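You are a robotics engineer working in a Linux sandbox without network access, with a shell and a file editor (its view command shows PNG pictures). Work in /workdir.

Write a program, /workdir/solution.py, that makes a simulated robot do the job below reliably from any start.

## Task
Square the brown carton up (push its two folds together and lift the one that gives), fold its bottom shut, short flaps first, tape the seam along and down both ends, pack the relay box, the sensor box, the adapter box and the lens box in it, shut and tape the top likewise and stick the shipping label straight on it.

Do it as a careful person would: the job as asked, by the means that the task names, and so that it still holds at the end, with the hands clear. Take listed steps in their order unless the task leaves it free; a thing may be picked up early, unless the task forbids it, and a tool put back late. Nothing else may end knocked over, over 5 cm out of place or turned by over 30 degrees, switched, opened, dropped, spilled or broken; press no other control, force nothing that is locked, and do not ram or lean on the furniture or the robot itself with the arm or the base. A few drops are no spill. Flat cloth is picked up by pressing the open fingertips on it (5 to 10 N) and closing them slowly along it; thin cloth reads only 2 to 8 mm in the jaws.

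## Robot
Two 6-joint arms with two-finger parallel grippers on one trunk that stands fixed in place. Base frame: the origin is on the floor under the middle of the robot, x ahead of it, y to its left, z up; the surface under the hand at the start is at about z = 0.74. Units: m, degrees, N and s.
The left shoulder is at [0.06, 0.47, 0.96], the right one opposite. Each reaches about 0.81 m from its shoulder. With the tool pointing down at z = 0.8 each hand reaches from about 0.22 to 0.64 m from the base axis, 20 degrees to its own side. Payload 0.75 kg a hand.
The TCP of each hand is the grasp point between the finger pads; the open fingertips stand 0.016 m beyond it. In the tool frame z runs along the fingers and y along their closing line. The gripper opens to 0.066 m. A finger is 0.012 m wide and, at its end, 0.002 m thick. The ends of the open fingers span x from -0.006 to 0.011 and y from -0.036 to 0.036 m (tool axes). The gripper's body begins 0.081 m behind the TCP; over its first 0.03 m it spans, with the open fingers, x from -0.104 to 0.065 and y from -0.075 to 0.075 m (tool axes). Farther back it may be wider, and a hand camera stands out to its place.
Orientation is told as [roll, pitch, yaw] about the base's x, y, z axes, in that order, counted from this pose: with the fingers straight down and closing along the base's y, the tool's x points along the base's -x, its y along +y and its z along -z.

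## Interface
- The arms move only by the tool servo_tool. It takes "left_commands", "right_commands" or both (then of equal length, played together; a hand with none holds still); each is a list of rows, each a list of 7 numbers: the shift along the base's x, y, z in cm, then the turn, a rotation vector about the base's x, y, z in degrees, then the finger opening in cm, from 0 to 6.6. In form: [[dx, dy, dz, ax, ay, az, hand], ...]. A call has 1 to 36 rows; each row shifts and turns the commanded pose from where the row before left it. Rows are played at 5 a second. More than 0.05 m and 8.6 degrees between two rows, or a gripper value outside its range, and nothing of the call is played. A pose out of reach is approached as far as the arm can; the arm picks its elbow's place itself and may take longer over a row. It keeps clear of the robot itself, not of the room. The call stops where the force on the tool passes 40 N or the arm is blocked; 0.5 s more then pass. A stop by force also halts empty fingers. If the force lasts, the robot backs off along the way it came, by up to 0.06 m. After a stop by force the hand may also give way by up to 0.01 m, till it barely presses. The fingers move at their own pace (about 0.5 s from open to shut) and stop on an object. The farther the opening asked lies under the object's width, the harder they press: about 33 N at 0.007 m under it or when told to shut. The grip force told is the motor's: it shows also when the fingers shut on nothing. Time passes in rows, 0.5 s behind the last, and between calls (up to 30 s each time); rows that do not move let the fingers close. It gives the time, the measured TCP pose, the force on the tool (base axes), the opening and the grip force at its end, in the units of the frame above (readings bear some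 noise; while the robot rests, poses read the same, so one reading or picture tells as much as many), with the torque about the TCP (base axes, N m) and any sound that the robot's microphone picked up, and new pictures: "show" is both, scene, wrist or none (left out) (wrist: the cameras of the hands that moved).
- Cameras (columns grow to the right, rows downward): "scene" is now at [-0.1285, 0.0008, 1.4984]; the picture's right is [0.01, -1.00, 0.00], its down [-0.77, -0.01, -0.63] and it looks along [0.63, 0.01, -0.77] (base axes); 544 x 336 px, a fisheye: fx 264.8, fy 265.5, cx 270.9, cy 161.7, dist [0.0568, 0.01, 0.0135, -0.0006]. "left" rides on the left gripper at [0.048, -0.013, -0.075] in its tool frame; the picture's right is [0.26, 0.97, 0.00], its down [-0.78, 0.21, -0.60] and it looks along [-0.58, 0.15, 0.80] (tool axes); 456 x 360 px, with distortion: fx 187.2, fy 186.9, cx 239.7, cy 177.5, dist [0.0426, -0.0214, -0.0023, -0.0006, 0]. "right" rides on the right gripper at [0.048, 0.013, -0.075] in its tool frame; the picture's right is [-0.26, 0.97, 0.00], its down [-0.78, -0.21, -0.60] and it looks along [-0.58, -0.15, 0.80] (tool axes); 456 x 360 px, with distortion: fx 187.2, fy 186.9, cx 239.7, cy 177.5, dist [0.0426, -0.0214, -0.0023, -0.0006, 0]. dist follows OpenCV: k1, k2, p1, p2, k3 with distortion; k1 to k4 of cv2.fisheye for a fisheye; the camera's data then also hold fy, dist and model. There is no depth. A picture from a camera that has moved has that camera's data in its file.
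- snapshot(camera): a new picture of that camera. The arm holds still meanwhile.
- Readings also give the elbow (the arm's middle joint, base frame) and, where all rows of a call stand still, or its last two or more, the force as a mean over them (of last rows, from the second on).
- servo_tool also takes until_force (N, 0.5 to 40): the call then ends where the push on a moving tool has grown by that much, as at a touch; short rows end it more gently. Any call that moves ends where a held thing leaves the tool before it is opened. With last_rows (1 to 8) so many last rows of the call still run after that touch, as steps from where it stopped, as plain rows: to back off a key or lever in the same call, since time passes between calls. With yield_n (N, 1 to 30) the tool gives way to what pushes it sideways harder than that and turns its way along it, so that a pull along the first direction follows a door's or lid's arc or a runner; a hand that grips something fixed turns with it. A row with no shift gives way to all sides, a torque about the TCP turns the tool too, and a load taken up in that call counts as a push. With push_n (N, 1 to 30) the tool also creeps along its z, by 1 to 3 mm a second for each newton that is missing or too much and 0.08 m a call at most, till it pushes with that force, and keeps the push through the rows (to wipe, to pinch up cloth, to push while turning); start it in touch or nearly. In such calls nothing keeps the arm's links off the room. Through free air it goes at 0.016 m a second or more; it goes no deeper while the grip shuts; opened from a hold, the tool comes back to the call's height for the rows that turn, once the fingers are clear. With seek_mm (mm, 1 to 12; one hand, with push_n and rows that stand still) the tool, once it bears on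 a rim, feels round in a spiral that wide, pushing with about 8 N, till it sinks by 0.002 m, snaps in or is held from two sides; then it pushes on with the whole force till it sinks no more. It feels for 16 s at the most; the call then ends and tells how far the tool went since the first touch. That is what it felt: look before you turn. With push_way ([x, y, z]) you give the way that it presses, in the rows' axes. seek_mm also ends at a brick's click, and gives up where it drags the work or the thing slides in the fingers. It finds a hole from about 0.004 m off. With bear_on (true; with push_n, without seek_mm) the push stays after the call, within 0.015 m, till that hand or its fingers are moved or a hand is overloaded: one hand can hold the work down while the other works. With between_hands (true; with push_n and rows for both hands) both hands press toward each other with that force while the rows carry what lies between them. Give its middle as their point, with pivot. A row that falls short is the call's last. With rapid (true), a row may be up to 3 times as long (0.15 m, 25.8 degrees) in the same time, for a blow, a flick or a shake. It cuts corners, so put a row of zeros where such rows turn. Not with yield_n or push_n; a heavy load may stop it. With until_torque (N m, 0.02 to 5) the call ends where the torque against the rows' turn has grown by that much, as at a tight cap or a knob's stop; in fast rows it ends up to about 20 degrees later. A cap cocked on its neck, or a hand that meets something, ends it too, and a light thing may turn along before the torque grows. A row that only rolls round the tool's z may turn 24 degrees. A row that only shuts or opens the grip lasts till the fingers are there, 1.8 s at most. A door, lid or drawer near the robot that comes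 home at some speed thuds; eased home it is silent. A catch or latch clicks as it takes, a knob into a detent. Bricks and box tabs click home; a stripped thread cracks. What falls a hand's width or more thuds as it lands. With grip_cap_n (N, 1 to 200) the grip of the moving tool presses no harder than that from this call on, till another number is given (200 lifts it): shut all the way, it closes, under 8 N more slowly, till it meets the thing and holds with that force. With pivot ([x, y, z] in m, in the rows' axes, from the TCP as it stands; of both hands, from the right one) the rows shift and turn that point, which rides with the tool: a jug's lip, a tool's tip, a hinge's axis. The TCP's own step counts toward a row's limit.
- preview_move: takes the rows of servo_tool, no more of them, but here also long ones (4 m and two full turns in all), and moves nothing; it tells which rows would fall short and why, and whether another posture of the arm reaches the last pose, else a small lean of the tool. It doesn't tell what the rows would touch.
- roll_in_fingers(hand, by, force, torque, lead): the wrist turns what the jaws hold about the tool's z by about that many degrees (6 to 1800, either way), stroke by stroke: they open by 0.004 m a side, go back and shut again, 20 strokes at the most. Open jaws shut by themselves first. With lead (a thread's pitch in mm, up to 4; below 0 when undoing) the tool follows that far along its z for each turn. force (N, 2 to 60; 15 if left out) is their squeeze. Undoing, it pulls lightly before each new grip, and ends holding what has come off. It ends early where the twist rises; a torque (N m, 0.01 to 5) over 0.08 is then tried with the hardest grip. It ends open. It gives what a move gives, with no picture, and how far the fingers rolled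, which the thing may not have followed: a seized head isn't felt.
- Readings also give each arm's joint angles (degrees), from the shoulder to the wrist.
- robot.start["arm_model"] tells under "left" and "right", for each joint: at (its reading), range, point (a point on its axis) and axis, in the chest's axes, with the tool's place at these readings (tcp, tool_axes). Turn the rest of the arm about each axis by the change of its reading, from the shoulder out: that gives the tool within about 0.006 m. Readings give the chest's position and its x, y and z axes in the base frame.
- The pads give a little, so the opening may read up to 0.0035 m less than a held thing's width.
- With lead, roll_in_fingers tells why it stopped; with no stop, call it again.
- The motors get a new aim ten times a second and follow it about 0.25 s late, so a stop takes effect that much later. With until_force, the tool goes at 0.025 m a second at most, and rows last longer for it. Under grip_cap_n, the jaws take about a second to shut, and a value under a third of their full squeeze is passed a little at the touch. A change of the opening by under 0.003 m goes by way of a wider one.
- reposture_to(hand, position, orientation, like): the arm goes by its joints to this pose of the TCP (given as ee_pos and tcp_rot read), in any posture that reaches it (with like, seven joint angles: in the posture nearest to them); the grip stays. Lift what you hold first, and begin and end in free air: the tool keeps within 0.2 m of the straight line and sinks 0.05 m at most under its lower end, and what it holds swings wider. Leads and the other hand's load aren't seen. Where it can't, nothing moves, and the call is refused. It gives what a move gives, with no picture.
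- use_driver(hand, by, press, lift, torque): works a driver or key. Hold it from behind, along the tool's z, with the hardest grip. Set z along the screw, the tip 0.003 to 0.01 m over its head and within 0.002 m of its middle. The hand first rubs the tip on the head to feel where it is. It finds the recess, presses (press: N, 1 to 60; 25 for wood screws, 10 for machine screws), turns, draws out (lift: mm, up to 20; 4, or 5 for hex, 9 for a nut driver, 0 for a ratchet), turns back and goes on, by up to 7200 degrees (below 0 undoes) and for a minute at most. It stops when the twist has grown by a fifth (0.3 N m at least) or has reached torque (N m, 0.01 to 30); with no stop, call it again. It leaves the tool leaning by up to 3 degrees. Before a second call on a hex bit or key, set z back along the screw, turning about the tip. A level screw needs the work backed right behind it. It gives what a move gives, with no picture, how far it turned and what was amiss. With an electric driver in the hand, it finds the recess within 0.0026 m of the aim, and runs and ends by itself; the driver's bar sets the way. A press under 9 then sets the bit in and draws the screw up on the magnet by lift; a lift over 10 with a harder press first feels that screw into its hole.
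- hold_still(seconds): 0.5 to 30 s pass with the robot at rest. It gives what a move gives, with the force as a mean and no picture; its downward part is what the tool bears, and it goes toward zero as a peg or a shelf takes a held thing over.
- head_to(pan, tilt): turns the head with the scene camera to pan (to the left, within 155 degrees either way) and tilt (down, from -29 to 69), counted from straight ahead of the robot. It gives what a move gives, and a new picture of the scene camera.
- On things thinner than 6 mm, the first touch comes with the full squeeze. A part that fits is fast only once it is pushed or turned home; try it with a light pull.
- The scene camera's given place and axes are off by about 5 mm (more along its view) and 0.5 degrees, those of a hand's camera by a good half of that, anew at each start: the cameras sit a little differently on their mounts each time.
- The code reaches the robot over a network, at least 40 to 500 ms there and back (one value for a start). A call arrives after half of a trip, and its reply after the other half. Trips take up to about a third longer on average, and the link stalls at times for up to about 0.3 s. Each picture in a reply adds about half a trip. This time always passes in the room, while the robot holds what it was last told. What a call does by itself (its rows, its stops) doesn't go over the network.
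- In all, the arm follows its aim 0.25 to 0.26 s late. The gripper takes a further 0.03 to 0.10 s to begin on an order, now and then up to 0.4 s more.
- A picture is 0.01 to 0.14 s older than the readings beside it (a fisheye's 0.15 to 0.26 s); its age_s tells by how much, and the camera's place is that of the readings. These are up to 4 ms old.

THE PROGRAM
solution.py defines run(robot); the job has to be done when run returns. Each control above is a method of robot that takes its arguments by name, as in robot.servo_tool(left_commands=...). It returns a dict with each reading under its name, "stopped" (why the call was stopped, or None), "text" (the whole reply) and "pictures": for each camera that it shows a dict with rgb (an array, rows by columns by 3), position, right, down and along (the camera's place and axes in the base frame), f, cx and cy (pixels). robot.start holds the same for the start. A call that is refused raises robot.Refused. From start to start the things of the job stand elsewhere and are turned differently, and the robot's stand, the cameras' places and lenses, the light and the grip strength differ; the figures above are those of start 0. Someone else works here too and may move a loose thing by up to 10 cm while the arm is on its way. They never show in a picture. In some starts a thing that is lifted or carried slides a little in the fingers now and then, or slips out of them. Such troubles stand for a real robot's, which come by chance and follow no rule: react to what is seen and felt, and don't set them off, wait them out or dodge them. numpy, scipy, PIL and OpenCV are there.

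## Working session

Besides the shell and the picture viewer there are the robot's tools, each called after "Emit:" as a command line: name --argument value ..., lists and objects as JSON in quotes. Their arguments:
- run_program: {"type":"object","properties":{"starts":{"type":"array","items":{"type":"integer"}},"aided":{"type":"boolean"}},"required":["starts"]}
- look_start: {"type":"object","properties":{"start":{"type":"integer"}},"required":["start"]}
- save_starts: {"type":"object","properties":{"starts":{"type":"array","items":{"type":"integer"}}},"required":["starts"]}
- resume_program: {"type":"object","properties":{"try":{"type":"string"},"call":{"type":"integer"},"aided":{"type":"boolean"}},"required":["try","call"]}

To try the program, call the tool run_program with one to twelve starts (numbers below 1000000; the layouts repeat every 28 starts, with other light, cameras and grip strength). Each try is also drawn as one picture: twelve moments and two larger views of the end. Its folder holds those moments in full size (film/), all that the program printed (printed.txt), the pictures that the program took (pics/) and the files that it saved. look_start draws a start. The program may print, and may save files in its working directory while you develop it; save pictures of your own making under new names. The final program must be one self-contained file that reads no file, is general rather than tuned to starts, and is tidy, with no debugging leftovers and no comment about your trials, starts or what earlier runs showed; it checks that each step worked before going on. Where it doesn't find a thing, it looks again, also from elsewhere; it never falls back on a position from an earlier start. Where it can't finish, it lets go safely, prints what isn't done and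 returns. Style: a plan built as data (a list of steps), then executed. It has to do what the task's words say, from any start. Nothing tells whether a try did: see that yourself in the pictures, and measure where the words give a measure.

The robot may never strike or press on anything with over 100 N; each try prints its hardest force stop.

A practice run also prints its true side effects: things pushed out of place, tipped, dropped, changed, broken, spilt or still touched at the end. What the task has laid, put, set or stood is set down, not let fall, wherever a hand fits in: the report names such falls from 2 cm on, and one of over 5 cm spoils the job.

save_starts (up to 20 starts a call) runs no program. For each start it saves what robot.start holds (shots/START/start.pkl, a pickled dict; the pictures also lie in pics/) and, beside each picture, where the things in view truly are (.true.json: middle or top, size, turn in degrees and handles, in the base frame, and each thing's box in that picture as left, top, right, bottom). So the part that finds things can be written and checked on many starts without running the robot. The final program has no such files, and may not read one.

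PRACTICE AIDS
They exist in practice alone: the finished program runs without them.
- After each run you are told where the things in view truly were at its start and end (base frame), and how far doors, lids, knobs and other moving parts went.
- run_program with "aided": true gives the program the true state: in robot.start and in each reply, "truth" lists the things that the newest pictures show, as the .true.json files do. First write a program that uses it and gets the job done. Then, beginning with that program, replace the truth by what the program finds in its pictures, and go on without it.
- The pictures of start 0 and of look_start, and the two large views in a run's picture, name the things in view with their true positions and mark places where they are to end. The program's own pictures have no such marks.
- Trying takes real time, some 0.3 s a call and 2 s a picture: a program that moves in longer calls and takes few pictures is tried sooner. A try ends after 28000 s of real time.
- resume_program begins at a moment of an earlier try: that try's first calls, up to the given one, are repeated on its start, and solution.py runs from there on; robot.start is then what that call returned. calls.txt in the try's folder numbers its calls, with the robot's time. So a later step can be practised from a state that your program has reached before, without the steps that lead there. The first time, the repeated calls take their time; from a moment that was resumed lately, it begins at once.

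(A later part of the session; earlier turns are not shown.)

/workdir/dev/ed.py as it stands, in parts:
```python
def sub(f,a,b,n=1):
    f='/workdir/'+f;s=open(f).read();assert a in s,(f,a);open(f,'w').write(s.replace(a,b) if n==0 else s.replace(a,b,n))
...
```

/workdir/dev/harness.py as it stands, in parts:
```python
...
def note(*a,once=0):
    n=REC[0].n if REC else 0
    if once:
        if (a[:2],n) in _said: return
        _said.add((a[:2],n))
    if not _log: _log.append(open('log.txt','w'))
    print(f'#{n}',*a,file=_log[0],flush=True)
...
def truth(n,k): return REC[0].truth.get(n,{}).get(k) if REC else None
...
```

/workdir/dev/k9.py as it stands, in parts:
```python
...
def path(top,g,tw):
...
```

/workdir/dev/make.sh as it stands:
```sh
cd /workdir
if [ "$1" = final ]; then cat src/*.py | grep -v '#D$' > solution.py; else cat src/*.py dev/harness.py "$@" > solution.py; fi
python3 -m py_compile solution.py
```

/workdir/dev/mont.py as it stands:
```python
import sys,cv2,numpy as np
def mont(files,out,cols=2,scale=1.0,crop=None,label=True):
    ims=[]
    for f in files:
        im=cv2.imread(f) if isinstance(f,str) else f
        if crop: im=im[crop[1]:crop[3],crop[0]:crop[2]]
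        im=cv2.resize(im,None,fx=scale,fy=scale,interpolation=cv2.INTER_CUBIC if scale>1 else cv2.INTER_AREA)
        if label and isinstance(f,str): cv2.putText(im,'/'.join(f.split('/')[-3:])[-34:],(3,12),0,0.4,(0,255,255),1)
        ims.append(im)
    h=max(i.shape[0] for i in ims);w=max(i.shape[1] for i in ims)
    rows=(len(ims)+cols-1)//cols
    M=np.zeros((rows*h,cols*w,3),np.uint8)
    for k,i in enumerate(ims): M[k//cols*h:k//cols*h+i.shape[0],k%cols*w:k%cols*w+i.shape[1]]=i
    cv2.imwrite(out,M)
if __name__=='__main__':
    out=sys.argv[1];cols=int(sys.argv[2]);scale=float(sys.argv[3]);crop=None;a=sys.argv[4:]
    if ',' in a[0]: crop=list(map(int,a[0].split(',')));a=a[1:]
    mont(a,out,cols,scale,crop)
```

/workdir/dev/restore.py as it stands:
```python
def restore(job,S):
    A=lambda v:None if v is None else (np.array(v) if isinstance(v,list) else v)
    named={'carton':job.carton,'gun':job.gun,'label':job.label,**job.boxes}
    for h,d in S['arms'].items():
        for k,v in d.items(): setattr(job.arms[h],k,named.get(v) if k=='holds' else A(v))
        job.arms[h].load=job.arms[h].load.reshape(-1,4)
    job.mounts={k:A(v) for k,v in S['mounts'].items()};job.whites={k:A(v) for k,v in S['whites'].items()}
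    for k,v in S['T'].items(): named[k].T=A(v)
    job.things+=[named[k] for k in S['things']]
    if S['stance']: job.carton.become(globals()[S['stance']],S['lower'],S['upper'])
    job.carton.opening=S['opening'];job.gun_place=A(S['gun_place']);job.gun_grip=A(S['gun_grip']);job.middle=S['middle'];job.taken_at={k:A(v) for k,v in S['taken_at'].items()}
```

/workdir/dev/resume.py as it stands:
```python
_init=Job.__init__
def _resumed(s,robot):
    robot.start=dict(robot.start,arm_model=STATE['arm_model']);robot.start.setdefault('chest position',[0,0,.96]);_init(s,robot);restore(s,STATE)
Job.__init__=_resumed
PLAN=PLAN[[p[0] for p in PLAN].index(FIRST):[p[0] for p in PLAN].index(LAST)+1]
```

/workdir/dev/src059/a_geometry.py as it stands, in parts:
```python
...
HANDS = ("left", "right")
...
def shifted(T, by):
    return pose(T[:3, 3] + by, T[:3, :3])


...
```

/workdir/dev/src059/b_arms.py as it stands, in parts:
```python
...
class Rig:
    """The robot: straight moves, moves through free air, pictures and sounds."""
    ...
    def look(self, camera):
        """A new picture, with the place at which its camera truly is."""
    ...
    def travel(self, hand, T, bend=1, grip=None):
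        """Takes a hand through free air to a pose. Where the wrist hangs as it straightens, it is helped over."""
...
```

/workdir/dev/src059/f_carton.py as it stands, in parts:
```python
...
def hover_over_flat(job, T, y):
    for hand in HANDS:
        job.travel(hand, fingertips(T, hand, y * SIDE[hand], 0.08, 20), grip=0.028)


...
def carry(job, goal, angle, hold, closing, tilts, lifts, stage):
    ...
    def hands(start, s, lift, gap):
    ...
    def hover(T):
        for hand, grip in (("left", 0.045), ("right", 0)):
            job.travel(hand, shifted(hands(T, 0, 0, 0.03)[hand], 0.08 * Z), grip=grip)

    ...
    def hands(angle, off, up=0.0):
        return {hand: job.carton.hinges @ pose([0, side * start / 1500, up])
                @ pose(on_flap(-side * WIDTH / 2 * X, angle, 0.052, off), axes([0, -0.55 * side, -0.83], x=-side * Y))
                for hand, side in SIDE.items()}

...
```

Emit:
run_program --starts '[90,72]' --aided true

```text
start 90: the program ran to its end; ended at 171 s after 87 calls; force stops 0; side effects: none; picture: runs/060_start90/film.png
truly, at the start (base frame, m): brown carton middle [0.405, 0.027, 0.742], turned -103.0 degrees; relay box middle [0.461, 0.19, 0.755], turned 6.0 degrees; brown carton inside top [0.362, 0.037, 0.818], turned -103.0 degrees; sensor box middle [0.334, 0.202, 0.756], turned -26.0 degrees; adapter box middle [0.654, 0.118, 0.757], turned -85.0 degrees; lens box middle [0.567, 0.222, 0.762], turned 6.0 degrees; shipping label middle [0.609, -0.105, 0.815], turned -76.0 degrees; brown carton back wall middle [0.371, -0.119, 0.751], turned to 178.0 degrees (shut 90.0, open 0.0); brown carton back bottom flap middle [0.285, -0.099, 0.751], turned to 0.0 degrees (shut 90.0, open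 0.0); brown carton back top flap middle [0.458, -0.139, 0.751], turned to 0.0 degrees (shut 90.0, open 0.0); brown carton front bottom flap middle [0.318, 0.047, 0.742], turned to 0.0 degrees (shut 90.0, open 0.0); brown carton left wall middle [0.412, 0.056, 0.748], turned to 2.0 degrees (shut 90.0, open 0.0); brown carton left bottom flap middle [0.329, 0.075, 0.748], turned to 0.0 degrees (shut 90.0, open 0.0); brown carton front top flap middle [0.492, 0.007, 0.742], turned to 0.0 degrees (shut 90.0, open 0.0); brown carton left top flap middle [0.495, 0.037, 0.748], turned to 0.0 degrees (shut 90.0, open 0.0); red tape gun middle [0.475, -0.295, 0.769], turned 1.0 degrees
truly, at the end (base frame, m): brown carton middle [0.291, -0.058, 0.866], turned -78.0 degrees; relay box middle [0.461, 0.19, 0.755], turned 6.0 degrees; brown carton inside top [0.366, -0.042, 0.911], turned -78.0 degrees; sensor box middle [0.334, 0.202, 0.756], turned -26.0 degrees; adapter box middle [0.654, 0.118, 0.757], turned -85.0 degrees; lens box middle [0.567, 0.222, 0.762], turned 6.0 degrees; shipping label middle [0.609, -0.105, 0.815], turned -76.0 degrees; brown carton right bottom flap middle [0.387, -0.148, 0.951], turned to 0.0 degrees (shut 90.0, open 0.0); brown carton left bottom flap middle [0.345, 0.061, 0.951], turned to 0.0 degrees (shut 90.0, open 0.0); brown carton right wall middle [0.388, -0.148, 0.866], turned to 89.0 degrees (shut 90.0, open 0.0); brown carton left wall middle [0.345, 0.061, 0.866], turned to 89.0 degrees (shut 90.0, open 0.0); brown carton front bottom flap middle [0.291, -0.058, 0.955], turned to 0.2 degrees (shut 90.0, open 0.0); brown carton back bottom flap middle [0.442, -0.029, 0.955], turned to 0.0 degrees (shut 90.0, open 0.0); brown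 carton right top flap middle [0.387, -0.148, 0.782], turned to -0.0 degrees (shut 90.0, open 0.0); brown carton left top flap middle [0.345, 0.061, 0.782], turned to 0.0 degrees (shut 90.0, open 0.0); brown carton back wall middle [0.442, -0.029, 0.866], turned to 91.0 degrees (shut 90.0, open 0.0)
truly, parts that move: brown carton back wall turns from 90 (shut) to 0 (open) degrees: 178 at the start, 45 to 178 on the way, 91 at the end; brown carton back bottom flap turns from 90 (shut) to 0 (open) degrees: 0 at the start, 0 to 0 on the way, 0 at the end; brown carton back top flap turns from 90 (shut) to 0 (open) degrees: 0 at the start, 0 to 0 on the way, -0 at the end; brown carton front bottom flap turns from 90 (shut) to 0 (open) degrees: 0 at the start, 0 to 0.2 on the way, 0.2 at the end; brown carton left wall turns from 90 (shut) to 0 (open) degrees: 2 at the start, 2 to 135 on the way, 89 at the end; brown carton left bottom flap turns from 90 (shut) to 0 (open) degrees: 0 at the start, 0 to 0 on the way, 0 at the end; brown carton front top flap turns from 90 (shut) to 0 (open) degrees: 0 at the start, 0 to 0.1 on the way, 0 at the end; brown carton left top flap turns from 90 (shut) to 0 (open) degrees: 0 at the start, 0 to 0 on the way, 0 at the end
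The carton is packed, taped and labelled.

start 72: the program ran to its end; ended at 201 s after 83 calls; force stops 0; side effects: none; picture: runs/060_start72/film.png
truly, at the start (base frame, m): relay box middle [0.465, 0.231, 0.755], turned 0.0 degrees; brown carton inside top [0.394, 0.018, 0.818], turned -118.0 degrees; sensor box middle [0.311, 0.225, 0.756], turned 22.0 degrees; adapter box middle [0.615, 0.098, 0.757], turned -100.0 degrees; lens box middle [0.632, 0.215, 0.762], turned 11.0 degrees; shipping label middle [0.65, -0.138, 0.815], turned -93.0 degrees; brown carton back bottom flap middle [0.283, -0.092, 0.751], turned to 0.0 degrees (shut 90.0, open 0.0); brown carton back wall middle [0.361, -0.135, 0.751], turned to 178.0 degrees (shut 90.0, open 0.0); brown carton front bottom flap middle [0.355, 0.039, 0.742], turned to 0.0 degrees (shut 90.0, open 0.0); brown carton left bottom flap middle [0.373, 0.064, 0.748], turned to 0.0 degrees (shut 90.0, open 0.0); brown carton left wall middle [0.447, 0.024, 0.748], turned to 2.0 degrees (shut 90.0, open 0.0); brown carton back top flap middle [0.44, -0.177, 0.751], turned to 0.0 degrees (shut 90.0, open 0.0); brown carton front top flap middle [0.511, -0.045, 0.742], turned to 0.0 degrees (shut 90.0, open 0.0); brown carton left top flap middle [0.522, -0.017, 0.748], turned to 0.0 degrees (shut 90.0, open 0.0); red tape gun middle [0.459, -0.313, 0.769], turned 5.0 degrees
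truly, at the end (base frame, m): brown carton middle [0.299, -0.053, 0.866], turned -96.0 degrees; relay box middle [0.465, 0.231, 0.755], turned 0.0 degrees; brown carton inside top [0.376, -0.061, 0.911], turned -96.0 degrees; sensor box middle [0.311, 0.225, 0.756], turned 22.0 degrees; adapter box middle [0.615, 0.098, 0.757], turned -100.0 degrees; lens box middle [0.632, 0.215, 0.762], turned 11.0 degrees; shipping label middle [0.65, -0.138, 0.815], turned -93.0 degrees; brown carton right bottom flap middle [0.366, -0.155, 0.951], turned to -0.0 degrees (shut 90.0, open 0.0); brown carton left bottom flap middle [0.386, 0.057, 0.951], turned to -0.0 degrees (shut 90.0, open 0.0); brown carton right wall middle [0.366, -0.155, 0.866], turned to 99.0 degrees (shut 90.0, open 0.0); brown carton left wall middle [0.386, 0.057, 0.866], turned to 99.0 degrees (shut 90.0, open 0.0); brown carton front bottom flap middle [0.299, -0.053, 0.955], turned to 0.2 degrees (shut 90.0, open 0.0); brown carton back bottom flap middle [0.453, -0.045, 0.955], turned to 0.0 degrees (shut 90.0, open 0.0); brown carton left top flap middle [0.386, 0.057, 0.782], turned to -0.0 degrees (shut 90.0, open 0.0); brown carton right top flap middle [0.366, -0.155, 0.782], turned to -0.0 degrees (shut 90.0, open 0.0); brown carton back wall middle [0.453, -0.045, 0.866], turned to 81.0 degrees (shut 90.0, open 0.0)
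truly, parts that move: brown carton back bottom flap turns from 90 (shut) to 0 (open) degrees: 0 at the start, 0 to 0 on the way, 0 at the end; brown carton back wall turns from 90 (shut) to 0 (open) degrees: 178 at the start, 45 to 178 on the way, 81 at the end; brown carton front bottom flap turns from 90 (shut) to 0 (open) degrees: 0 at the start, 0 to 0.2 on the way, 0.2 at the end; brown carton left bottom flap turns from 90 (shut) to 0 (open) degrees: 0 at the start, 0 to 0 on the way, -0 at the end; brown carton left wall turns from 90 (shut) to 0 (open) degrees: 2 at the start, 2 to 135 on the way, 99 at the end; brown carton back top flap turns from 90 (shut) to 0 (open) degrees: 0 at the start, 0 to 0.9 on the way, 0.9 at the end; brown carton front top flap turns from 90 (shut) to 0 (open) degrees: 0 at the start, 0 to 0.2 on the way, 0.2 at the end; brown carton left top flap turns from 90 (shut) to 0 (open) degrees: 0 at the start, 0 to 0 on the way, -0 at the end
The carton is packed, taped and labelled.
```

```bash
cd /workdir; for s in 90 72; do echo; sed -n '/== square/,$p' runs/060_start$s/log.txt | cut -c1-230 | head -70; done
```

```text
#44 == square the carton up t=83 00:32:26
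#47   see carton (386.9 -50.8 740.0 y-13.4) q0.91 n146  bb:0 bt:0 bw:178 fb:0 ft:0 lb:0 lt:0 lw:2 rb:-0 rw:2
#49   see carton (386.7 -55.1 740.0 y2.7) q0.88 n140  bb:0 bt:-0 bw:178 fb:0 ft:0 lb:0 lt:0 lw:2 rb:0 rw:2
#52   see carton (386.8 -54.7 740.0 y2.9) q0.94 n151  bb:0 bt:-0 bw:178 fb:0 ft:0 lb:0 lt:0 lw:2 rb:0 rw:2
#54   see carton (386.0 -56.3 740.0 y3.4) q0.92 n143  bb:0 bt:-0 bw:178 fb:0 ft:0 lb:0 lt:0 lw:2 rb:0 rw:2
#57   see carton (386.0 -56.2 740.0 y3.3) q0.95 n178  bb:0 bt:-0 bw:178 fb:0 lb:0 lt:0 lw:2 rb:0 rw:2
#58   grips [ -1.3 175.4   3.6]F19 [  -0.1 -175.4    7.8]F21
#59   grips [ -0.3 174.9   3.5]F16 [   0.4 -165.3   61. ]F14
#60 opening [59, 57, 60, 94] 0.0106 22.1
#61   grips [ -1.7 176.9   3.3]F12 [   0.6 -153.3   81.8]F11
#62   grips [ -1.9 171.    4.2]F12 [  -0.4 -151.5   99.3]F10
#63   grips [ -0.6 144.5   8.6]F15 [   0.3 -156.8  118.1]F9
#64   grips [  0.2 122.2  10.4]F15 [   1.4 -161.1  133.3]F9
#65   grips [-1.6 93.1 22.3]F14 [   1.8 -160.   148. ]F9
#66   grips [-2.8 96.9 29.9]F14 [   0.9 -135.1  151.1]F15
#67   grips [-3.  97.6 36.9]F17 [   2.2 -119.9  152.7]F16
#68   grips [ -1.7 103.1  37.8]F4 [   2.8 -101.4  154.3]F15
#70   93: bb:0 bt:-0 bw:90 ft:0 lb:0 lt:0 lw:90 rb:0 rw:90
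#75   see carton (380.8 -72.5 740.0 y4.2) q0.96 n196  bb:0 bt:-0 bw:88 lb:0 lt:0 lw:92 rb:0 rw:92
#75   lean 2.2
#75 == stand it bottom up t=154 00:34:26
#76 route right 0 -15 0.003 [0.042 0.029]
#78   see carton (380.6 -72.2 740.0 y4.2) q0.93 n191 err [-3. -4.] -1 bb:0 bt:-0 bw:88 lb:0 lt:0 lw:92 rb:0 rw:92
#80    now bb:0 bw:89 fb:0 lb:0 lt:0 lw:91 rb:0 rw:91 -85.0 [('left', [357.0, 36.0, 814.0], [-1.0, -1.0, 1.0]), ('right', [374.0, -183.0, 813.0], [0.0, 1.0, -0.0])]
#82    now bb:0 bw:91 fb:0 ft:0 lb:0 lt:0 lw:89 rb:0 rw:89 -79.0 [('left', [339.0, 55.0, 894.0], [-2.0, -1.0, -2.0]), ('right', [377.0, -156.0, 894.0], [-2.0, -0.0, -2.0])]
#84    now bb:0 bw:91 fb:0 ft:0 lb:0 lt:0 lw:89 rb:0 rw:89 -78.0 [('left', [340.0, 56.0, 884.0], [-1.0, -0.0, 4.0]), ('right', [380.0, -155.0, 883.0], [1.0, 1.0, 3.0])]
#86    now bb:0 bw:91 fb:0 lb:0 lt:0 lw:89 rb:0 rw:89 -78.0 [('left', [331.0, 107.0, 997.0], [-1.0, 1.0, -4.0]), ('right', [387.0, -206.0, 997.0], [-1.0, 0.0, -4.0])]
#87   see carton (362.0 -47.7 740.0 y10.7) q0.86 n186 err [-4. -6.] -1 bb:0 bw:91 fb:0 lb:0 lt:0 lw:89 rb:0 rw:89
#87 END t=170 00:35:05

#45 == square the carton up t=99 00:32:51
#48   see carton (406.4 -65.2 740.0 y-27.7) q0.89 n141  bb:0 bt:0 bw:178 fb:0 ft:0 lb:0 lt:0 lw:2
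#50   see carton (390.5 -45.9 740.0 y-1.8) q0.90 n133  bb:0 bt:-0 bw:178 fb:0 ft:0 lb:0 lt:0 lw:2
#53   see carton (390.7 -46.0 740.0 y-1.8) q0.94 n174  bb:0 bt:-0 bw:178 fb:0 ft:0 lb:0 lt:0 lw:2
#54   grips [  0.8 176.8   3.9]F30 [   1.3 -177.8    9.9]F22
#55   grips [  1.9 176.7   3.8]F18 [   4.1 -165.8   66.4]F17
#56 opening [75, 61, 69, 118] 0.0121 24.4
#57   grips [  1.3 177.3   4.4]F13 [   4.3 -153.9   87.9]F10
#58   grips [ -0.8 169.5   5.7]F13 [   0.7 -148.4  105.3]F9
#59   grips [  1.2 144.7   6.9]F12 [   0.9 -155.1  124.1]F8
#60   grips [  0.3 121.8   8.9]F13 [   1.9 -160.   140. ]F7
#61   grips [-0.4 93.8 21. ]F14 [   1.9 -159.7  151.6]F7
#62   grips [-0.8 97.3 30.6]F16 [   1.4 -133.4  154. ]F13
#63   grips [-1.6 97.6 38.3]F16 [   1.8 -117.2  154.6]F13
#64   grips [  1.2 104.3  37.5]F4 [  2.2 -99.  155.3]F13
#66   93: bb:0 bt:-0 bw:86 fb:0 ft:0 lb:0 lt:0 lw:94 rb:-0
#71   see carton (386.9 -57.0 740.0 y-2.0) q0.86 n138  bb:0 bt:-0 bw:88 fb:0 ft:0 lb:0 lt:0 lw:92 rb:-0
#71   lean 2.2
#71 == stand it bottom up t=178 00:34:52
#72 route right 0 -15 0.003 [0.042 0.029]
#74   see carton (386.5 -56.9 740.0 y-2.1) q0.86 n147 err [8. 4.] 1 bb:0 bt:-0 bw:88 fb:0 lb:0 lt:0 lw:92 rb:-0
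#76    now bb:0 bt:-0 bw:89 fb:0 ft:0 lb:0 lt:0 lw:91 rb:-0 -93.0 [('left', [377.0, 55.0, 810.0], [1.0, 1.0, -3.0]), ('right', [370.0, -168.0, 817.0], [2.0, -2.0, 3.0])]
#78    now bb:0 bw:64 fb:0 ft:0 lb:0 lt:0 lw:116 rb:-0 rw:116 -97.0 [('left', [338.0, 52.0, 895.0], [-3.0, -4.0, -1.0]), ('right', [374.0, -148.0, 898.0], [-4.0, 8.0, 2.0])]
#80    now bb:0 bw:63 fb:0 ft:0 lb:0 lt:0 lw:117 rb:-0 rw:117 -99.0 [('left', [340.0, 51.0, 883.0], [-1.0, -5.0, 3.0]), ('right', [373.0, -148.0, 882.0], [-5.0, 8.0, 2.0])]
#82    now bb:0 bw:81 fb:0 lb:-0 lt:-0 lw:99 rb:-0 rw:99 -96.0 [('left', [335.0, 106.0, 999.0], [2.0, 0.0, -2.0]), ('right', [389.0, -206.0, 1004.0], [1.0, 1.0, 3.0])]
#83   see carton (382.0 -47.0 740.0 y-4.7) q0.85 n185 err [ 6. 14.] 1 bb:0 bw:81 fb:0 lb:-0 lt:-0 lw:99 rb:-0 rw:99
#83 END t=199 00:35:38
```

```bash
cd /workdir; cat dev/state.py | head -30; python3 dev/state.py 060_start72 71 2>&1 | tail -2; cat > /tmp/h2.py <<'E'
FIRST=LAST='stand it bottom up'
_go=Rig.go
def go(s,*legs):
  for part in ([legs[:2],legs[2:]] if len(legs)==3 else [[l] for l in legs]):
    _go(s,*part)
    s.look('scene');T=REC[0].truth
    def rel(h,w):
        t=T.get('c %s wall'%w)
        return t and ((s.arms[h].now[:3,3]-t['centre'])*1000).round().tolist()
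    note('   now',truth('c left wall','now'),truth('c inside','yaw'),truth('c inside','tilt'),rel('left','left'),rel('right','right'),[((a.now-a.goal)[:3,3]*1000).round().tolist() for h,a in s.arms.items()],[np.round(s.readings[h+'_wrist_force']).tolist() for h in HANDS],truth('c left wall','centre'))
Rig.go=go
E
sh dev/make.sh dev/restore.py dev/st/060_start72_71.py /tmp/h2.py dev/resume.py
```

```text
"""state.py RUN_startS CALL: replays a record up to a call and saves the job's state (plain data) to /workdir/dev/st/"""
import os,sys,pickle,numpy as np
run,N=sys.argv[1],int(sys.argv[2])
f=open(f'/workdir/runs/{run}/rec.pkl','rb');src=open(f'/workdir/runs/{run}/solution.py').read()
os.makedirs('/tmp/rp'+run,exist_ok=True);os.makedirs('/workdir/dev/st',exist_ok=True);os.chdir('/tmp/rp'+run)
G={};exec(compile(src,'sol','exec'),G)
class Done(BaseException): pass
class Fake:
    Refused=KeyError;n=0
    def __init__(s): s.start=pickle.load(f)
    def __getattr__(s,name):
        def call(**kw):
            Fake.n+=1
            if Fake.n>N: raise Done
            n,k,r=pickle.load(f);assert n==name,(Fake.n,n,name);return r
        return call
J=[];i0=G['Job'].__init__
def init(s,r): i0(s,r);J.append(s)
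G['Job'].__init__=init
try: G['run'](Fake())
except Done: pass
j=J[0];named={'carton':j.carton,'gun':j.gun,'label':j.label,**j.boxes};key={id(v):k for k,v in named.items()}
L=lambda v:None if v is None else np.asarray(v).tolist()
c=j.carton
S=dict(arms={h:{k:L(getattr(a,k)) for k in('offset','slip','push','command','goal','aim','grip','load','weight','middle','contact','q','now','gap')}|{'holds':key.get(id(a.holds))} for h,a in j.arms.items()},
 mounts={k:L(v) for k,v in j.mounts.items()},whites={k:L(v) for k,v in j.whites.items()},T={k:L(v.T) for k,v in named.items()},
 things=[key[id(t)] for t in j.things if id(t) in key],stance=next((n for n in('ON_SIDE','ON_FLAPS','UPRIGHT') if c.stance is G[n]),None),lower=c.lower,upper=c.upper,opening=c.opening,
 gun_place=L(j.gun_place),gun_grip=L(j.gun_grip),middle=L(j.middle),taken_at={k:L(v) for k,v in j.taken_at.items()},
 arm_model=pickle.load(open(f'/workdir/runs/{run}/rec.pkl','rb'))['arm_model'])
open(f'/workdir/dev/st/{run}_{N}.py','w').write('STATE='+repr(S).replace('np.float64','float').replace('np.int64','int')+'\n')
```

Emit:
resume_program --try "060_start72" --call 71 --aided true

```text
start 72: the program ran to its end; ended at 222 s after 37 calls; force stops 0; side effects: none; picture: runs/061_start72/film.png
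truly, at the start (base frame, m): relay box middle [0.465, 0.231, 0.755], turned 0.0 degrees; brown carton inside top [0.394, 0.018, 0.818], turned -118.0 degrees; sensor box middle [0.311, 0.225, 0.756], turned 22.0 degrees; adapter box middle [0.615, 0.098, 0.757], turned -100.0 degrees; lens box middle [0.632, 0.215, 0.762], turned 11.0 degrees; shipping label middle [0.65, -0.138, 0.815], turned -93.0 degrees; brown carton back bottom flap middle [0.283, -0.092, 0.751], turned to 0.0 degrees (shut 90.0, open 0.0); brown carton back wall middle [0.361, -0.135, 0.751], turned to 178.0 degrees (shut 90.0, open 0.0); brown carton front bottom flap middle [0.355, 0.039, 0.742], turned to 0.0 degrees (shut 90.0, open 0.0); brown carton left bottom flap middle [0.373, 0.064, 0.748], turned to 0.0 degrees (shut 90.0, open 0.0); brown carton left wall middle [0.447, 0.024, 0.748], turned to 2.0 degrees (shut 90.0, open 0.0); brown carton back top flap middle [0.44, -0.177, 0.751], turned to 0.0 degrees (shut 90.0, open 0.0); brown carton front top flap middle [0.511, -0.045, 0.742], turned to 0.0 degrees (shut 90.0, open 0.0); brown carton left top flap middle [0.522, -0.017, 0.748], turned to 0.0 degrees (shut 90.0, open 0.0); red tape gun middle [0.459, -0.313, 0.769], turned 5.0 degrees
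truly, at the end (base frame, m): brown carton middle [0.306, -0.054, 0.866], turned -97.0 degrees; relay box middle [0.465, 0.231, 0.755], turned 0.0 degrees; brown carton inside top [0.382, -0.063, 0.911], turned -97.0 degrees; sensor box middle [0.311, 0.225, 0.756], turned 22.0 degrees; adapter box middle [0.615, 0.098, 0.757], turned -100.0 degrees; lens box middle [0.632, 0.215, 0.762], turned 11.0 degrees; shipping label middle [0.65, -0.138, 0.815], turned -93.0 degrees; brown carton right bottom flap middle [0.37, -0.157, 0.951], turned to -0.0 degrees (shut 90.0, open 0.0); brown carton left bottom flap middle [0.396, 0.055, 0.951], turned to 0.0 degrees (shut 90.0, open 0.0); brown carton right wall middle [0.37, -0.157, 0.866], turned to 99.0 degrees (shut 90.0, open 0.0); brown carton left wall middle [0.396, 0.055, 0.866], turned to 99.0 degrees (shut 90.0, open 0.0); brown carton front bottom flap middle [0.306, -0.054, 0.955], turned to 0.2 degrees (shut 90.0, open 0.0); brown carton back bottom flap middle [0.46, -0.049, 0.955], turned to -0.0 degrees (shut 90.0, open 0.0); brown carton right top flap middle [0.37, -0.157, 0.782], turned to 0.0 degrees (shut 90.0, open 0.0); brown carton back wall middle [0.459, -0.049, 0.866], turned to 81.0 degrees (shut 90.0, open 0.0); brown carton left top flap middle [0.396, 0.055, 0.782], turned to -0.0 degrees (shut 90.0, open 0.0)
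truly, parts that move: brown carton back bottom flap turns from 90 (shut) to 0 (open) degrees: 0 at the start, 0 to 0 on the way, -0 at the end; brown carton back wall turns from 90 (shut) to 0 (open) degrees: 178 at the start, 45 to 178 on the way, 81 at the end; brown carton front bottom flap turns from 90 (shut) to 0 (open) degrees: 0 at the start, 0 to 0.2 on the way, 0.2 at the end; brown carton left bottom flap turns from 90 (shut) to 0 (open) degrees: 0 at the start, 0 to 0 on the way, 0 at the end; brown carton left wall turns from 90 (shut) to 0 (open) degrees: 2 at the start, 2 to 135 on the way, 99 at the end; brown carton back top flap turns from 90 (shut) to 0 (open) degrees: 0 at the start, 0 to 0.5 on the way, 0.5 at the end; brown carton front top flap turns from 90 (shut) to 0 (open) degrees: 0 at the start, 0 to 0.1 on the way, 0 at the end; brown carton left top flap turns from 90 (shut) to 0 (open) degrees: 0 at the start, 0 to 0 on the way, -0 at the end
The carton is packed, taped and labelled.
```

```bash
cd /workdir; cut -c1-250 runs/061_start72/log.txt; python3 dev/mont.py /tmp/a.png 4 1.3 120,70,420,280 $(ls runs/061_start72/pics/*_scene.png | tail -17 | head -12)
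```

```text
#0 == stand it bottom up t=0 00:42:20
#1 resync left [ 0.124 12.439] [  19.    9.  111.   56.   57. -105.] [  32.   22.  113.   86.   49. -125.]
#2 route right 0 -15 0.003 [0.042 0.029]
#4   see carton (386.3 -57.3 740.0 y-2.1) q0.85 n149 err [7. 3.] 1 bb:0 bt:-0 bw:88 fb:0 lb:0 lt:0 lw:92 rb:-0
#6    now 91.9 -93.0 None [-7.0, 9.0, -10.0] None [[1.0, -1.0, -4.0], [2.0, -1.0, 2.0]] [[-8.0, 8.0, 6.0], [-6.0, -4.0, 5.0]] [0.384, 0.048, 0.819]
#8    now 91.7 -92.0 None [-7.0, 8.0, -9.0] None [[1.0, 2.0, -3.0], [3.0, -2.0, 3.0]] [[-8.0, 24.0, 7.0], [-10.0, -20.0, 6.0]] [0.384, 0.047, 0.819]
#10    now 114.4 -95.0 None [-10.0, 6.0, -40.0] [0.0, -6.0, -2.0] [[0.0, 1.0, -7.0], [0.0, -0.0, -1.0]] [[10.0, 4.0, -8.0], [8.0, -10.0, -10.0]] [0.386, 0.049, 0.862]
#12    now 118.5 -98.0 None [-33.0, -3.0, -36.0] [-5.0, -1.0, 2.0] [[-5.0, -6.0, 1.0], [-3.0, 9.0, 3.0]] [[-1.0, 3.0, -7.0], [-3.0, -3.0, -7.0]] [0.397, 0.051, 0.889]
#14    now 115.8 -98.0 None [-40.0, -2.0, -28.0] [-4.0, -2.0, 6.0] [[-7.0, -4.0, 1.0], [-3.0, 7.0, 5.0]] [[9.0, -6.0, -9.0], [-9.0, -2.0, 4.0]] [0.397, 0.052, 0.901]
#16    now 115.8 -100.0 None [-46.0, -4.0, -17.0] [-2.0, -2.0, 9.0] [[-6.0, -5.0, -0.0], [-4.0, 7.0, 4.0]] [[8.0, -6.0, -7.0], [-9.0, -3.0, 4.0]] [0.398, 0.053, 0.906]
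#18    now 115.0 -105.0 None [-53.0, -1.0, 23.0] None [[-4.0, -5.0, 0.0], [-3.0, 7.0, 4.0]] [[11.0, -6.0, -7.0], [-9.0, -4.0, 5.0]] [0.402, 0.051, 0.879]
#20    now 114.3 -103.0 None [-50.0, -2.0, 29.0] None [[-5.0, -4.0, 0.0], [-4.0, 7.0, 3.0]] [[9.0, -4.0, -9.0], [-10.0, -4.0, 5.0]] [0.394, 0.052, 0.881]
#22    now 112.5 -100.0 None [-47.0, -3.0, 33.0] None [[-5.0, -3.0, -0.0], [-3.0, 7.0, 3.0]] [[3.0, 1.0, 5.0], [-9.0, -4.0, 4.0]] [0.387, 0.054, 0.88]
#24    now 111.6 -99.0 None [-45.0, -5.0, 33.0] None [[-5.0, -3.0, -1.0], [-5.0, 6.0, 1.0]] [[4.0, 1.0, 2.0], [3.0, -2.0, 4.0]] [0.382, 0.056, 0.878]
#26    now 113.6 -98.0 None [-48.0, -8.0, 31.0] [13.0, -0.0, 17.0] [[-5.0, -4.0, -1.0], [-7.0, 6.0, 1.0]] [[3.0, -0.0, 4.0], [2.0, -2.0, 4.0]] [0.383, 0.058, 0.875]
#28    now 115.6 -99.0 None [-56.0, -12.0, 27.0] [11.0, -0.0, 16.0] [[-5.0, -4.0, 1.0], [-5.0, 8.0, 2.0]] [[3.0, -0.0, 5.0], [-5.0, -4.0, 4.0]] [0.393, 0.063, 0.87]
#30    now 116.3 -100.0 None [-59.0, -12.0, 25.0] [11.0, 0.0, 16.0] [[-4.0, -5.0, 2.0], [-6.0, 8.0, 2.0]] [[-6.0, 7.0, 8.0], [-8.0, -6.0, 5.0]] [0.397, 0.063, 0.866]
#32    now 116.3 -100.0 None [-60.0, -14.0, 17.0] [11.0, -2.0, 17.0] [[-3.0, -6.0, 3.0], [-6.0, 8.0, 3.0]] [[-4.0, 7.0, 8.0], [-8.0, -5.0, 6.0]] [0.398, 0.064, 0.866]
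#34    now 99.0 -97.0 None [-62.0, 35.0, 23.0] [15.0, -34.0, 25.0] [[-1.0, -1.0, -2.0], [0.0, 1.0, -0.0]] [[7.0, -6.0, -9.0], [8.0, 3.0, -9.0]] [0.396, 0.055, 0.866]
#36    now 99.0 -97.0 None [-66.0, 49.0, 132.0] [17.0, -50.0, 137.0] [[-2.0, -2.0, -3.0], [-0.0, -1.0, 2.0]] [[6.0, -5.0, -7.0], [-1.0, 1.0, -6.0]] [0.396, 0.055, 0.866]
#37   see carton (388.5 -49.4 740.0 y-6.1) q0.83 n179 err [ 6. 14.] 1 bb:-0 bw:81 fb:0 lb:0 lt:-0 lw:99 rb:-0 rw:99
#37 END t=220 00:44:05
```

View /tmp/a.png

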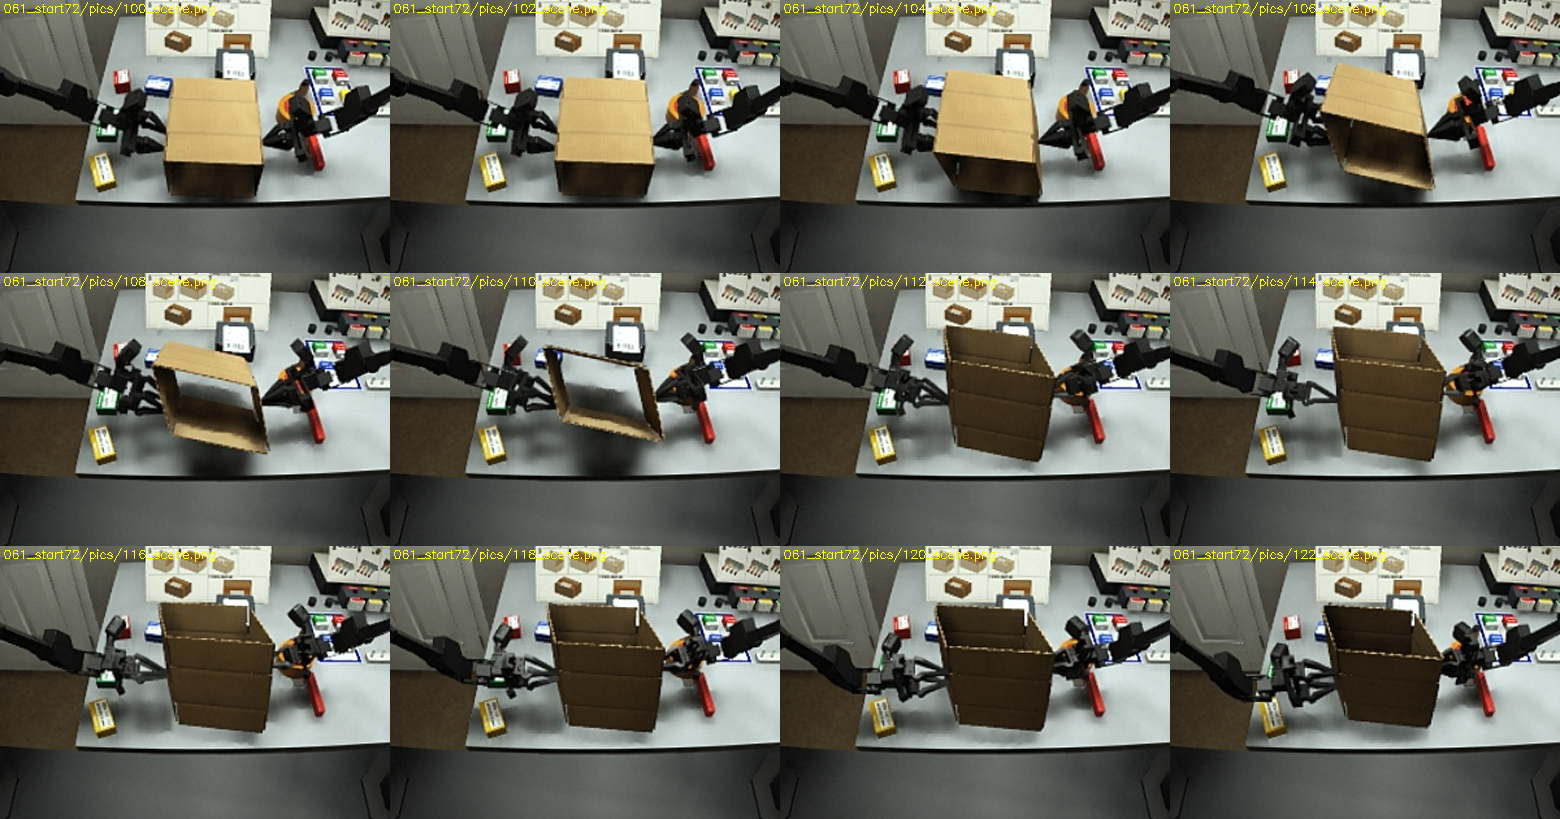

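```bash
cd /workdir; python3 - <<'E'
import sys;sys.path.insert(0,'dev')
from ed import *
sub('src/f_carton.py','''        for hand, grip in (("left", 0.045), ("right", 0)):
            job.travel(hand, shifted(hands(T, 0, 0, 0.03)[hand], 0.08 * Z), grip=grip)''','''        for hand in HANDS:
            job.travel(hand, shifted(hands(T, 0, 0, 0.03)[hand], 0.08 * Z), grip=0.06)''')
E
sh dev/make.sh dev/restore.py dev/st/060_start72_71.py /tmp/h2.py dev/resume.py
```

```text
(no output)
```

Emit:
resume_program --try "060_start72" --call 71 --aided true

```text
start 72: the program ran to its end; ended at 302 s after 66 calls; force stops 0; side effects: none; picture: runs/062_start72/film.png
truly, at the start (base frame, m): relay box middle [0.465, 0.231, 0.755], turned 0.0 degrees; brown carton inside top [0.394, 0.018, 0.818], turned -118.0 degrees; sensor box middle [0.311, 0.225, 0.756], turned 22.0 degrees; adapter box middle [0.615, 0.098, 0.757], turned -100.0 degrees; lens box middle [0.632, 0.215, 0.762], turned 11.0 degrees; shipping label middle [0.65, -0.138, 0.815], turned -93.0 degrees; brown carton back bottom flap middle [0.283, -0.092, 0.751], turned to 0.0 degrees (shut 90.0, open 0.0); brown carton back wall middle [0.361, -0.135, 0.751], turned to 178.0 degrees (shut 90.0, open 0.0); brown carton front bottom flap middle [0.355, 0.039, 0.742], turned to 0.0 degrees (shut 90.0, open 0.0); brown carton left bottom flap middle [0.373, 0.064, 0.748], turned to 0.0 degrees (shut 90.0, open 0.0); brown carton left wall middle [0.447, 0.024, 0.748], turned to 2.0 degrees (shut 90.0, open 0.0); brown carton back top flap middle [0.44, -0.177, 0.751], turned to 0.0 degrees (shut 90.0, open 0.0); brown carton front top flap middle [0.511, -0.045, 0.742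], turned to 0.0 degrees (shut 90.0, open 0.0); brown carton left top flap middle [0.522, -0.017, 0.748], turned to 0.0 degrees (shut 90.0, open 0.0); red tape gun middle [0.459, -0.313, 0.769], turned 5.0 degrees
truly, at the end (base frame, m): brown carton middle [0.355, -0.052, 0.742], turned -88.0 degrees; relay box middle [0.465, 0.231, 0.755], turned 0.0 degrees; sensor box middle [0.311, 0.225, 0.756], turned 22.0 degrees; adapter box middle [0.615, 0.098, 0.757], turned -100.0 degrees; lens box middle [0.632, 0.215, 0.762], turned 11.0 degrees; shipping label middle [0.65, -0.138, 0.815], turned -93.0 degrees; brown carton back bottom flap middle [0.266, -0.052, 0.895], turned to 0.1 degrees (shut 90.0, open 0.0); brown carton back wall middle [0.355, -0.048, 0.895], turned to 88.5 degrees (shut 90.0, open 0.0); brown carton right bottom flap middle [0.275, -0.16, 0.819], turned to -0.0 degrees (shut 90.0, open 0.0); brown carton back top flap middle [0.444, -0.044, 0.895], turned to 0.0 degrees (shut 90.0, open 0.0); brown carton right wall middle [0.36, -0.157, 0.819], turned to 91.5 degrees (shut 90.0, open 0.0); brown carton right top flap middle [0.445, -0.153, 0.819], turned to -0.0 degrees (shut 90.0, open 0.0); brown carton left bottom flap middle [0.266, 0.053, 0.819], turned to -0.0 degrees (shut 90.0, open 0.0); brown carton left wall middle [0.351, 0.057, 0.819], turned to 91.5 degrees (shut 90.0, open 0.0); brown carton front bottom flap middle [0.267, -0.056, 0.742], turned to 0.3 degrees (shut 90.0, open 0.0); brown carton left top flap middle [0.436, 0.061, 0.819], turned to -0.0 degrees (shut 90.0, open 0.0)
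truly, parts that move: brown carton back bottom flap turns from 90 (shut) to 0 (open) degrees: 0 at the start, 0 to 0.1 on the way, 0.1 at the end; brown carton back wall turns from 90 (shut) to 0 (open) degrees: 178 at the start, 60.9 to 178 on the way, 88.5 at the end; brown carton front bottom flap turns from 90 (shut) to 0 (open) degrees: 0 at the start, 0 to 0.4 on the way, 0.3 at the end; brown carton left bottom flap turns from 90 (shut) to 0 (open) degrees: 0 at the start, 0 to 0 on the way, -0 at the end; brown carton left wall turns from 90 (shut) to 0 (open) degrees: 2 at the start, 2 to 119.1 on the way, 91.5 at the end; brown carton back top flap turns from 90 (shut) to 0 (open) degrees: 0 at the start, 0 to 0 on the way, 0 at the end; brown carton front top flap turns from 90 (shut) to 0 (open) degrees: 0 at the start, 0 to 0 on the way, 0 at the end; brown carton left top flap turns from 90 (shut) to 0 (open) degrees: 0 at the start, 0 to 0 on the way, -0 at the end
Failed: stand it bottom up
```

```bash
cd /workdir; cut -c1-210 runs/062_start72/log.txt; grep -n "grip" dev/src049/f_carton.py | sed -n 1,12p; ls dev | head -50
```

```text
#0 == stand it bottom up t=0 00:45:46
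#1 resync left [ 0.124 12.439] [  19.    9.  111.   56.   57. -105.] [  32.   22.  113.   86.   49. -125.]
#2 route right 0 -15 0.002 [0.042 0.029]
#4   see carton (386.6 -57.0 740.0 y-2.0) q0.85 n146  bb:0 bt:-0 bw:88 fb:0 lb:0 lt:0 lw:92 rb:-0 rt:0 rw:92
#6    now 92.2 None None [-7.0, 8.0, -9.0] [-4.0, -7.0, -3.0] [[1.0, -1.0, -4.0], [3.0, -1.0, 3.0]] [[-8.0, 8.0, 6.0], [-7.0, -4.0, 5.0]] [0.384, 0.049, 0.819]
#8    now 91.5 None None [-7.0, 8.0, -10.0] [-5.0, -2.0, -3.0] [[1.0, 2.0, -4.0], [1.0, -1.0, 2.0]] [[-8.0, 25.0, 6.0], [-9.0, -22.0, 8.0]] [0.384, 0.048, 0.819]
#10    now 115.7 None None [9.0, 5.0, -46.0] [-1.0, -8.0, -2.0] [[1.0, 2.0, -7.0], [1.0, 0.0, -1.0]] [[11.0, 1.0, -10.0], [9.0, -8.0, -10.0]] [0.367, 0.051, 0.867]
#12    now 119.1 -89.0 None [-1.0, -4.0, -42.0] [-5.0, -1.0, 3.0] [[-6.0, -6.0, 2.0], [-3.0, 9.0, 3.0]] [[-3.0, 3.0, -8.0], [-3.0, -3.0, -7.0]] [0.365, 0.052, 0.895]
#14    now 114.1 -86.0 None [2.0, 3.0, -34.0] [-8.0, 0.0, 25.0] [[-7.0, -5.0, 1.0], [-3.0, 7.0, 5.0]] [[8.0, -5.0, -9.0], [-8.0, -2.0, 4.0]] [0.355, 0.047, 0.907]
#16    now 113.6 None None [-1.0, 3.0, -31.0] [-4.0, 1.0, 34.0] [[-7.0, -5.0, -0.0], [-3.0, 6.0, 3.0]] [[8.0, -6.0, -7.0], [-9.0, -4.0, 3.0]] [0.353, 0.046, 0.919]
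#18    now 113.4 None None [-7.0, 3.0, -28.0] [3.0, 1.0, 37.0] [[-5.0, -5.0, 1.0], [-2.0, 7.0, 4.0]] [[9.0, -5.0, -7.0], [-9.0, -4.0, 4.0]] [0.355, 0.046, 0.93]
#20    now 113.4 -90.0 None [-11.0, 2.0, -24.0] [9.0, 1.0, 39.0] [[-5.0, -5.0, 2.0], [-4.0, 7.0, 3.0]] [[9.0, -4.0, -7.0], [-10.0, -4.0, 4.0]] [0.355, 0.048, 0.936]
#22    now 111.7 -90.0 None [-9.0, 3.0, -17.0] [13.0, 1.0, 50.0] [[-5.0, -3.0, -0.0], [-3.0, 7.0, 3.0]] [[4.0, 0.0, 4.0], [-8.0, -3.0, 4.0]] [0.349, 0.048, 0.93]
#24    now 110.6 -90.0 None [-9.0, 4.0, -13.0] [19.0, 1.0, 56.0] [[-4.0, -3.0, 0.0], [-5.0, 6.0, 2.0]] [[3.0, 0.0, 3.0], [3.0, -1.0, 4.0]] [0.346, 0.048, 0.925]
#26    now 111.2 -91.0 None [-13.0, 3.0, -14.0] [20.0, -1.0, 61.0] [[-3.0, -4.0, 0.0], [-6.0, 5.0, 1.0]] [[3.0, 2.0, 5.0], [2.0, -4.0, 4.0]] [0.35, 0.048, 0.921]
#28    now 113.7 -91.0 None [-19.0, 4.0, -19.0] [20.0, -1.0, 65.0] [[-4.0, -4.0, 1.0], [-4.0, 7.0, 2.0]] [[3.0, 1.0, 4.0], [-7.0, -6.0, 5.0]] [0.356, 0.048, 0.916]
#30    now 115.2 -91.0 None [-20.0, 5.0, -22.0] [18.0, -0.0, 67.0] [[-3.0, -4.0, 2.0], [-5.0, 8.0, 2.0]] [[-6.0, 8.0, 8.0], [-8.0, -6.0, 5.0]] [0.358, 0.046, 0.913]
#32    now 115.4 -90.0 None [-19.0, 5.0, -24.0] [16.0, -1.0, 65.0] [[-3.0, -5.0, 4.0], [-4.0, 7.0, 5.0]] [[-8.0, 14.0, 10.0], [-8.0, -8.0, 8.0]] [0.357, 0.046, 0.908]
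#34    now 91.5 None None [-17.0, 34.0, 70.0] [25.0, -34.0, 71.0] [[-1.0, -1.0, -2.0], [0.0, 0.0, -1.0]] [[7.0, -6.0, -9.0], [9.0, 3.0, -9.0]] [0.351, 0.057, 0.819]
#36    now 91.5 None None [-20.0, 47.0, 179.0] [27.0, -50.0, 184.0] [[-1.0, -2.0, -3.0], [-0.0, -0.0, 2.0]] [[6.0, -4.0, -7.0], [-1.0, 1.0, -6.0]] [0.351, 0.057, 0.819]
#37   see carton (310.4 -54.1 740.0 y0.9) q0.46 n89  bb:0 bt:0 bw:88 lb:-0 lt:-0 lw:92 rb:-0 rt:-0 rw:92
#37 look again for carton
#40   see carton (310.3 -54.1 740.0 y0.9) q0.46 n89  bb:0 bt:0 bw:88 lb:-0 lt:-0 lw:92 rb:-0 rt:-0 rw:92
#40 route right 16 0 0.002 [0.172 0.014]
#41   trim right [1.  1.6 7.5]
#42   see carton (296.1 -41.3 740.0 y4.4) q0.20 n107  bb:0 bt:0 bw:88 fb:0 lb:-0 lt:-0 lw:92 rb:-0 rt:-0 rw:92
#42 TROUBLE the carton is not to be seen as it should be
#42   SAID Trouble: the carton is not to be seen as it should be.
#44    now 91.5 None None [-49.0, 243.0, 225.0] [-97.0, 15.0, 208.0] [[2.0, 0.0, 4.0], [1.0, -0.0, -1.0]] [[3.0, -2.0, -0.0], [2.0, 1.0, -6.0]] [0.351, 0.057, 0.819]
#46    now 91.5 None None [-49.0, 243.0, 225.0] [-96.0, 16.0, 269.0] [[2.0, 0.0, 4.0], [2.0, 1.0, 0.0]] [[3.0, -1.0, -1.0], [-6.0, -7.0, -6.0]] [0.351, 0.057, 0.819]
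#47   see carton (311.2 -54.2 740.0 y1.5) q0.50 n80  bb:0 bt:0 bw:88 fb:0 lb:-0 lt:-0 lw:92 rb:-0 rt:-0 rw:92
#47 look again for carton
#48   trim left [1.6 0.4 4.5]
#50   see carton (310.2 -54.1 740.0 y0.8) q0.45 n86  bb:0 bt:0 bw:88 lb:-0 lt:-0 lw:92 rb:-0 rt:-0 rw:92
#50 route right 16 0 0.002 [0.172 0.014]
#52   see carton (304.6 -29.8 740.0 y51.8) q0.17 n44  bb:0 bt:0 bw:88 fb:0 lb:-0 lt:-0 lw:92 rb:-0 rt:-0 rw:92
#52 TROUBLE the carton is not to be seen as it should be
#52   SAID Trouble: the carton is not to be seen as it should be.
#54    now 91.5 None None [-50.0, 243.0, 226.0] [-99.0, 13.0, 202.0] [[1.0, 0.0, 5.0], [0.0, -1.0, 1.0]] [[2.0, -0.0, -0.0], [-0.0, 1.0, -6.0]] [0.351, 0.057, 0.819]
#56    now 91.5 None None [-50.0, 243.0, 227.0] [-99.0, 13.0, 260.0] [[1.0, 0.0, 6.0], [0.0, -0.0, -1.0]] [[2.0, -1.0, -1.0], [-5.0, -6.0, -6.0]] [0.351, 0.057, 0.819]
#57   see carton (311.2 -54.3 740.0 y1.4) q0.49 n80  bb:0 bt:0 bw:88 fb:0 lb:-0 lt:-0 lw:92 rb:-0 rt:-0 rw:92
#57 look again for carton
#58   trim left [1.6 0.7 5.7]
#60   see carton (310.4 -54.1 740.0 y0.9) q0.46 n88  bb:0 bt:0 bw:88 lb:-0 lt:-0 lw:92 rb:-0 rt:-0 rw:92
#60 route right 16 0 0.002 [0.172 0.014]
#61   trim right [4.6 1.1 1.1]
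#62   see carton (270.4 -42.9 740.0 y4.0) q0.27 n138  bb:0 bt:0 bw:88 fb:0 lb:-0 lt:-0 lw:92 rb:-0 rt:-0 rw:92
#62 TROUBLE the carton is not to be seen as it should be
#62   SAID Trouble: the carton is not to be seen as it should be.
#64    now 91.5 None None [-50.0, 244.0, 226.0] [-94.0, 17.0, 203.0] [[1.0, 1.0, 5.0], [0.0, 2.0, 1.0]] [[3.0, -2.0, 0.0], [0.0, 1.0, -6.0]] [0.351, 0.057, 0.819]
#66    now 91.5 None None [-50.0, 244.0, 226.0] [-95.0, 16.0, 262.0] [[1.0, 1.0, 5.0], [-1.0, 1.0, -1.0]] [[2.0, -2.0, 0.0], [-7.0, -6.0, -6.0]] [0.351, 0.057, 0.819]
#66 END t=301 00:50:05
11:        job.travel(hand, fingertips(T, hand, y * SIDE[hand], 0.08, 20), grip=0.028)
99:        grips(job, T)  #D
103:        grips(job, T)  #D
126:            job.travel(hand, at_folds(T, opening, (14, 20), gap=0.012, up=0.06)[hand], grip=0.028)
148:            grips(job, T)  #D
217:        for hand, grip in (("left", 0.045), ("right", 0)):
218:            job.travel(hand, shifted(hands(T, 0, 0, 0.03)[hand], 0.08 * Z), grip=grip)
262:            job.travel(hand, hands(start, -0.022, 0.09)[hand], grip=0)
283:            job.travel(hand, hands(0, 0.035, 0.06)[hand], grip=0)
303:    job.go(leg(left=over_seam(carton, y, 0.05), left_grip=OPEN), leg(left=over_seam(carton, y, 0.01)),
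334:        job.travel("left", shifted(pinch(rest, 0.17), 0.01 * Z), grip=0.05)
335:        job.travel("right", within_reach(job.right, holder(0.11)), grip=OPEN)
b.sh
c1.py
cal1.pkl
cal1.py
cal2.py
calls.py
cam.py
core.py
dry.py
e1.py
e2.py
e3.py
e4.py
e5.py
e6.py
e7.py
e8.py
ed.py
fing.py
g1.py
g2.py
gun_exp.py
h.py
harness.py
hook_off.py
id1.py
id2.py
k1.py
k10.py
k2.py
k3.py
k4.py
k5.py
k9.py
l.sh
lay.py
lib.py
lib0.py
m.py
m2.py
make.sh
mont.py
off.py
p1.py
p2.py
p3.py
p4.py
p4_old.py
p5.py
p5_old.py
```

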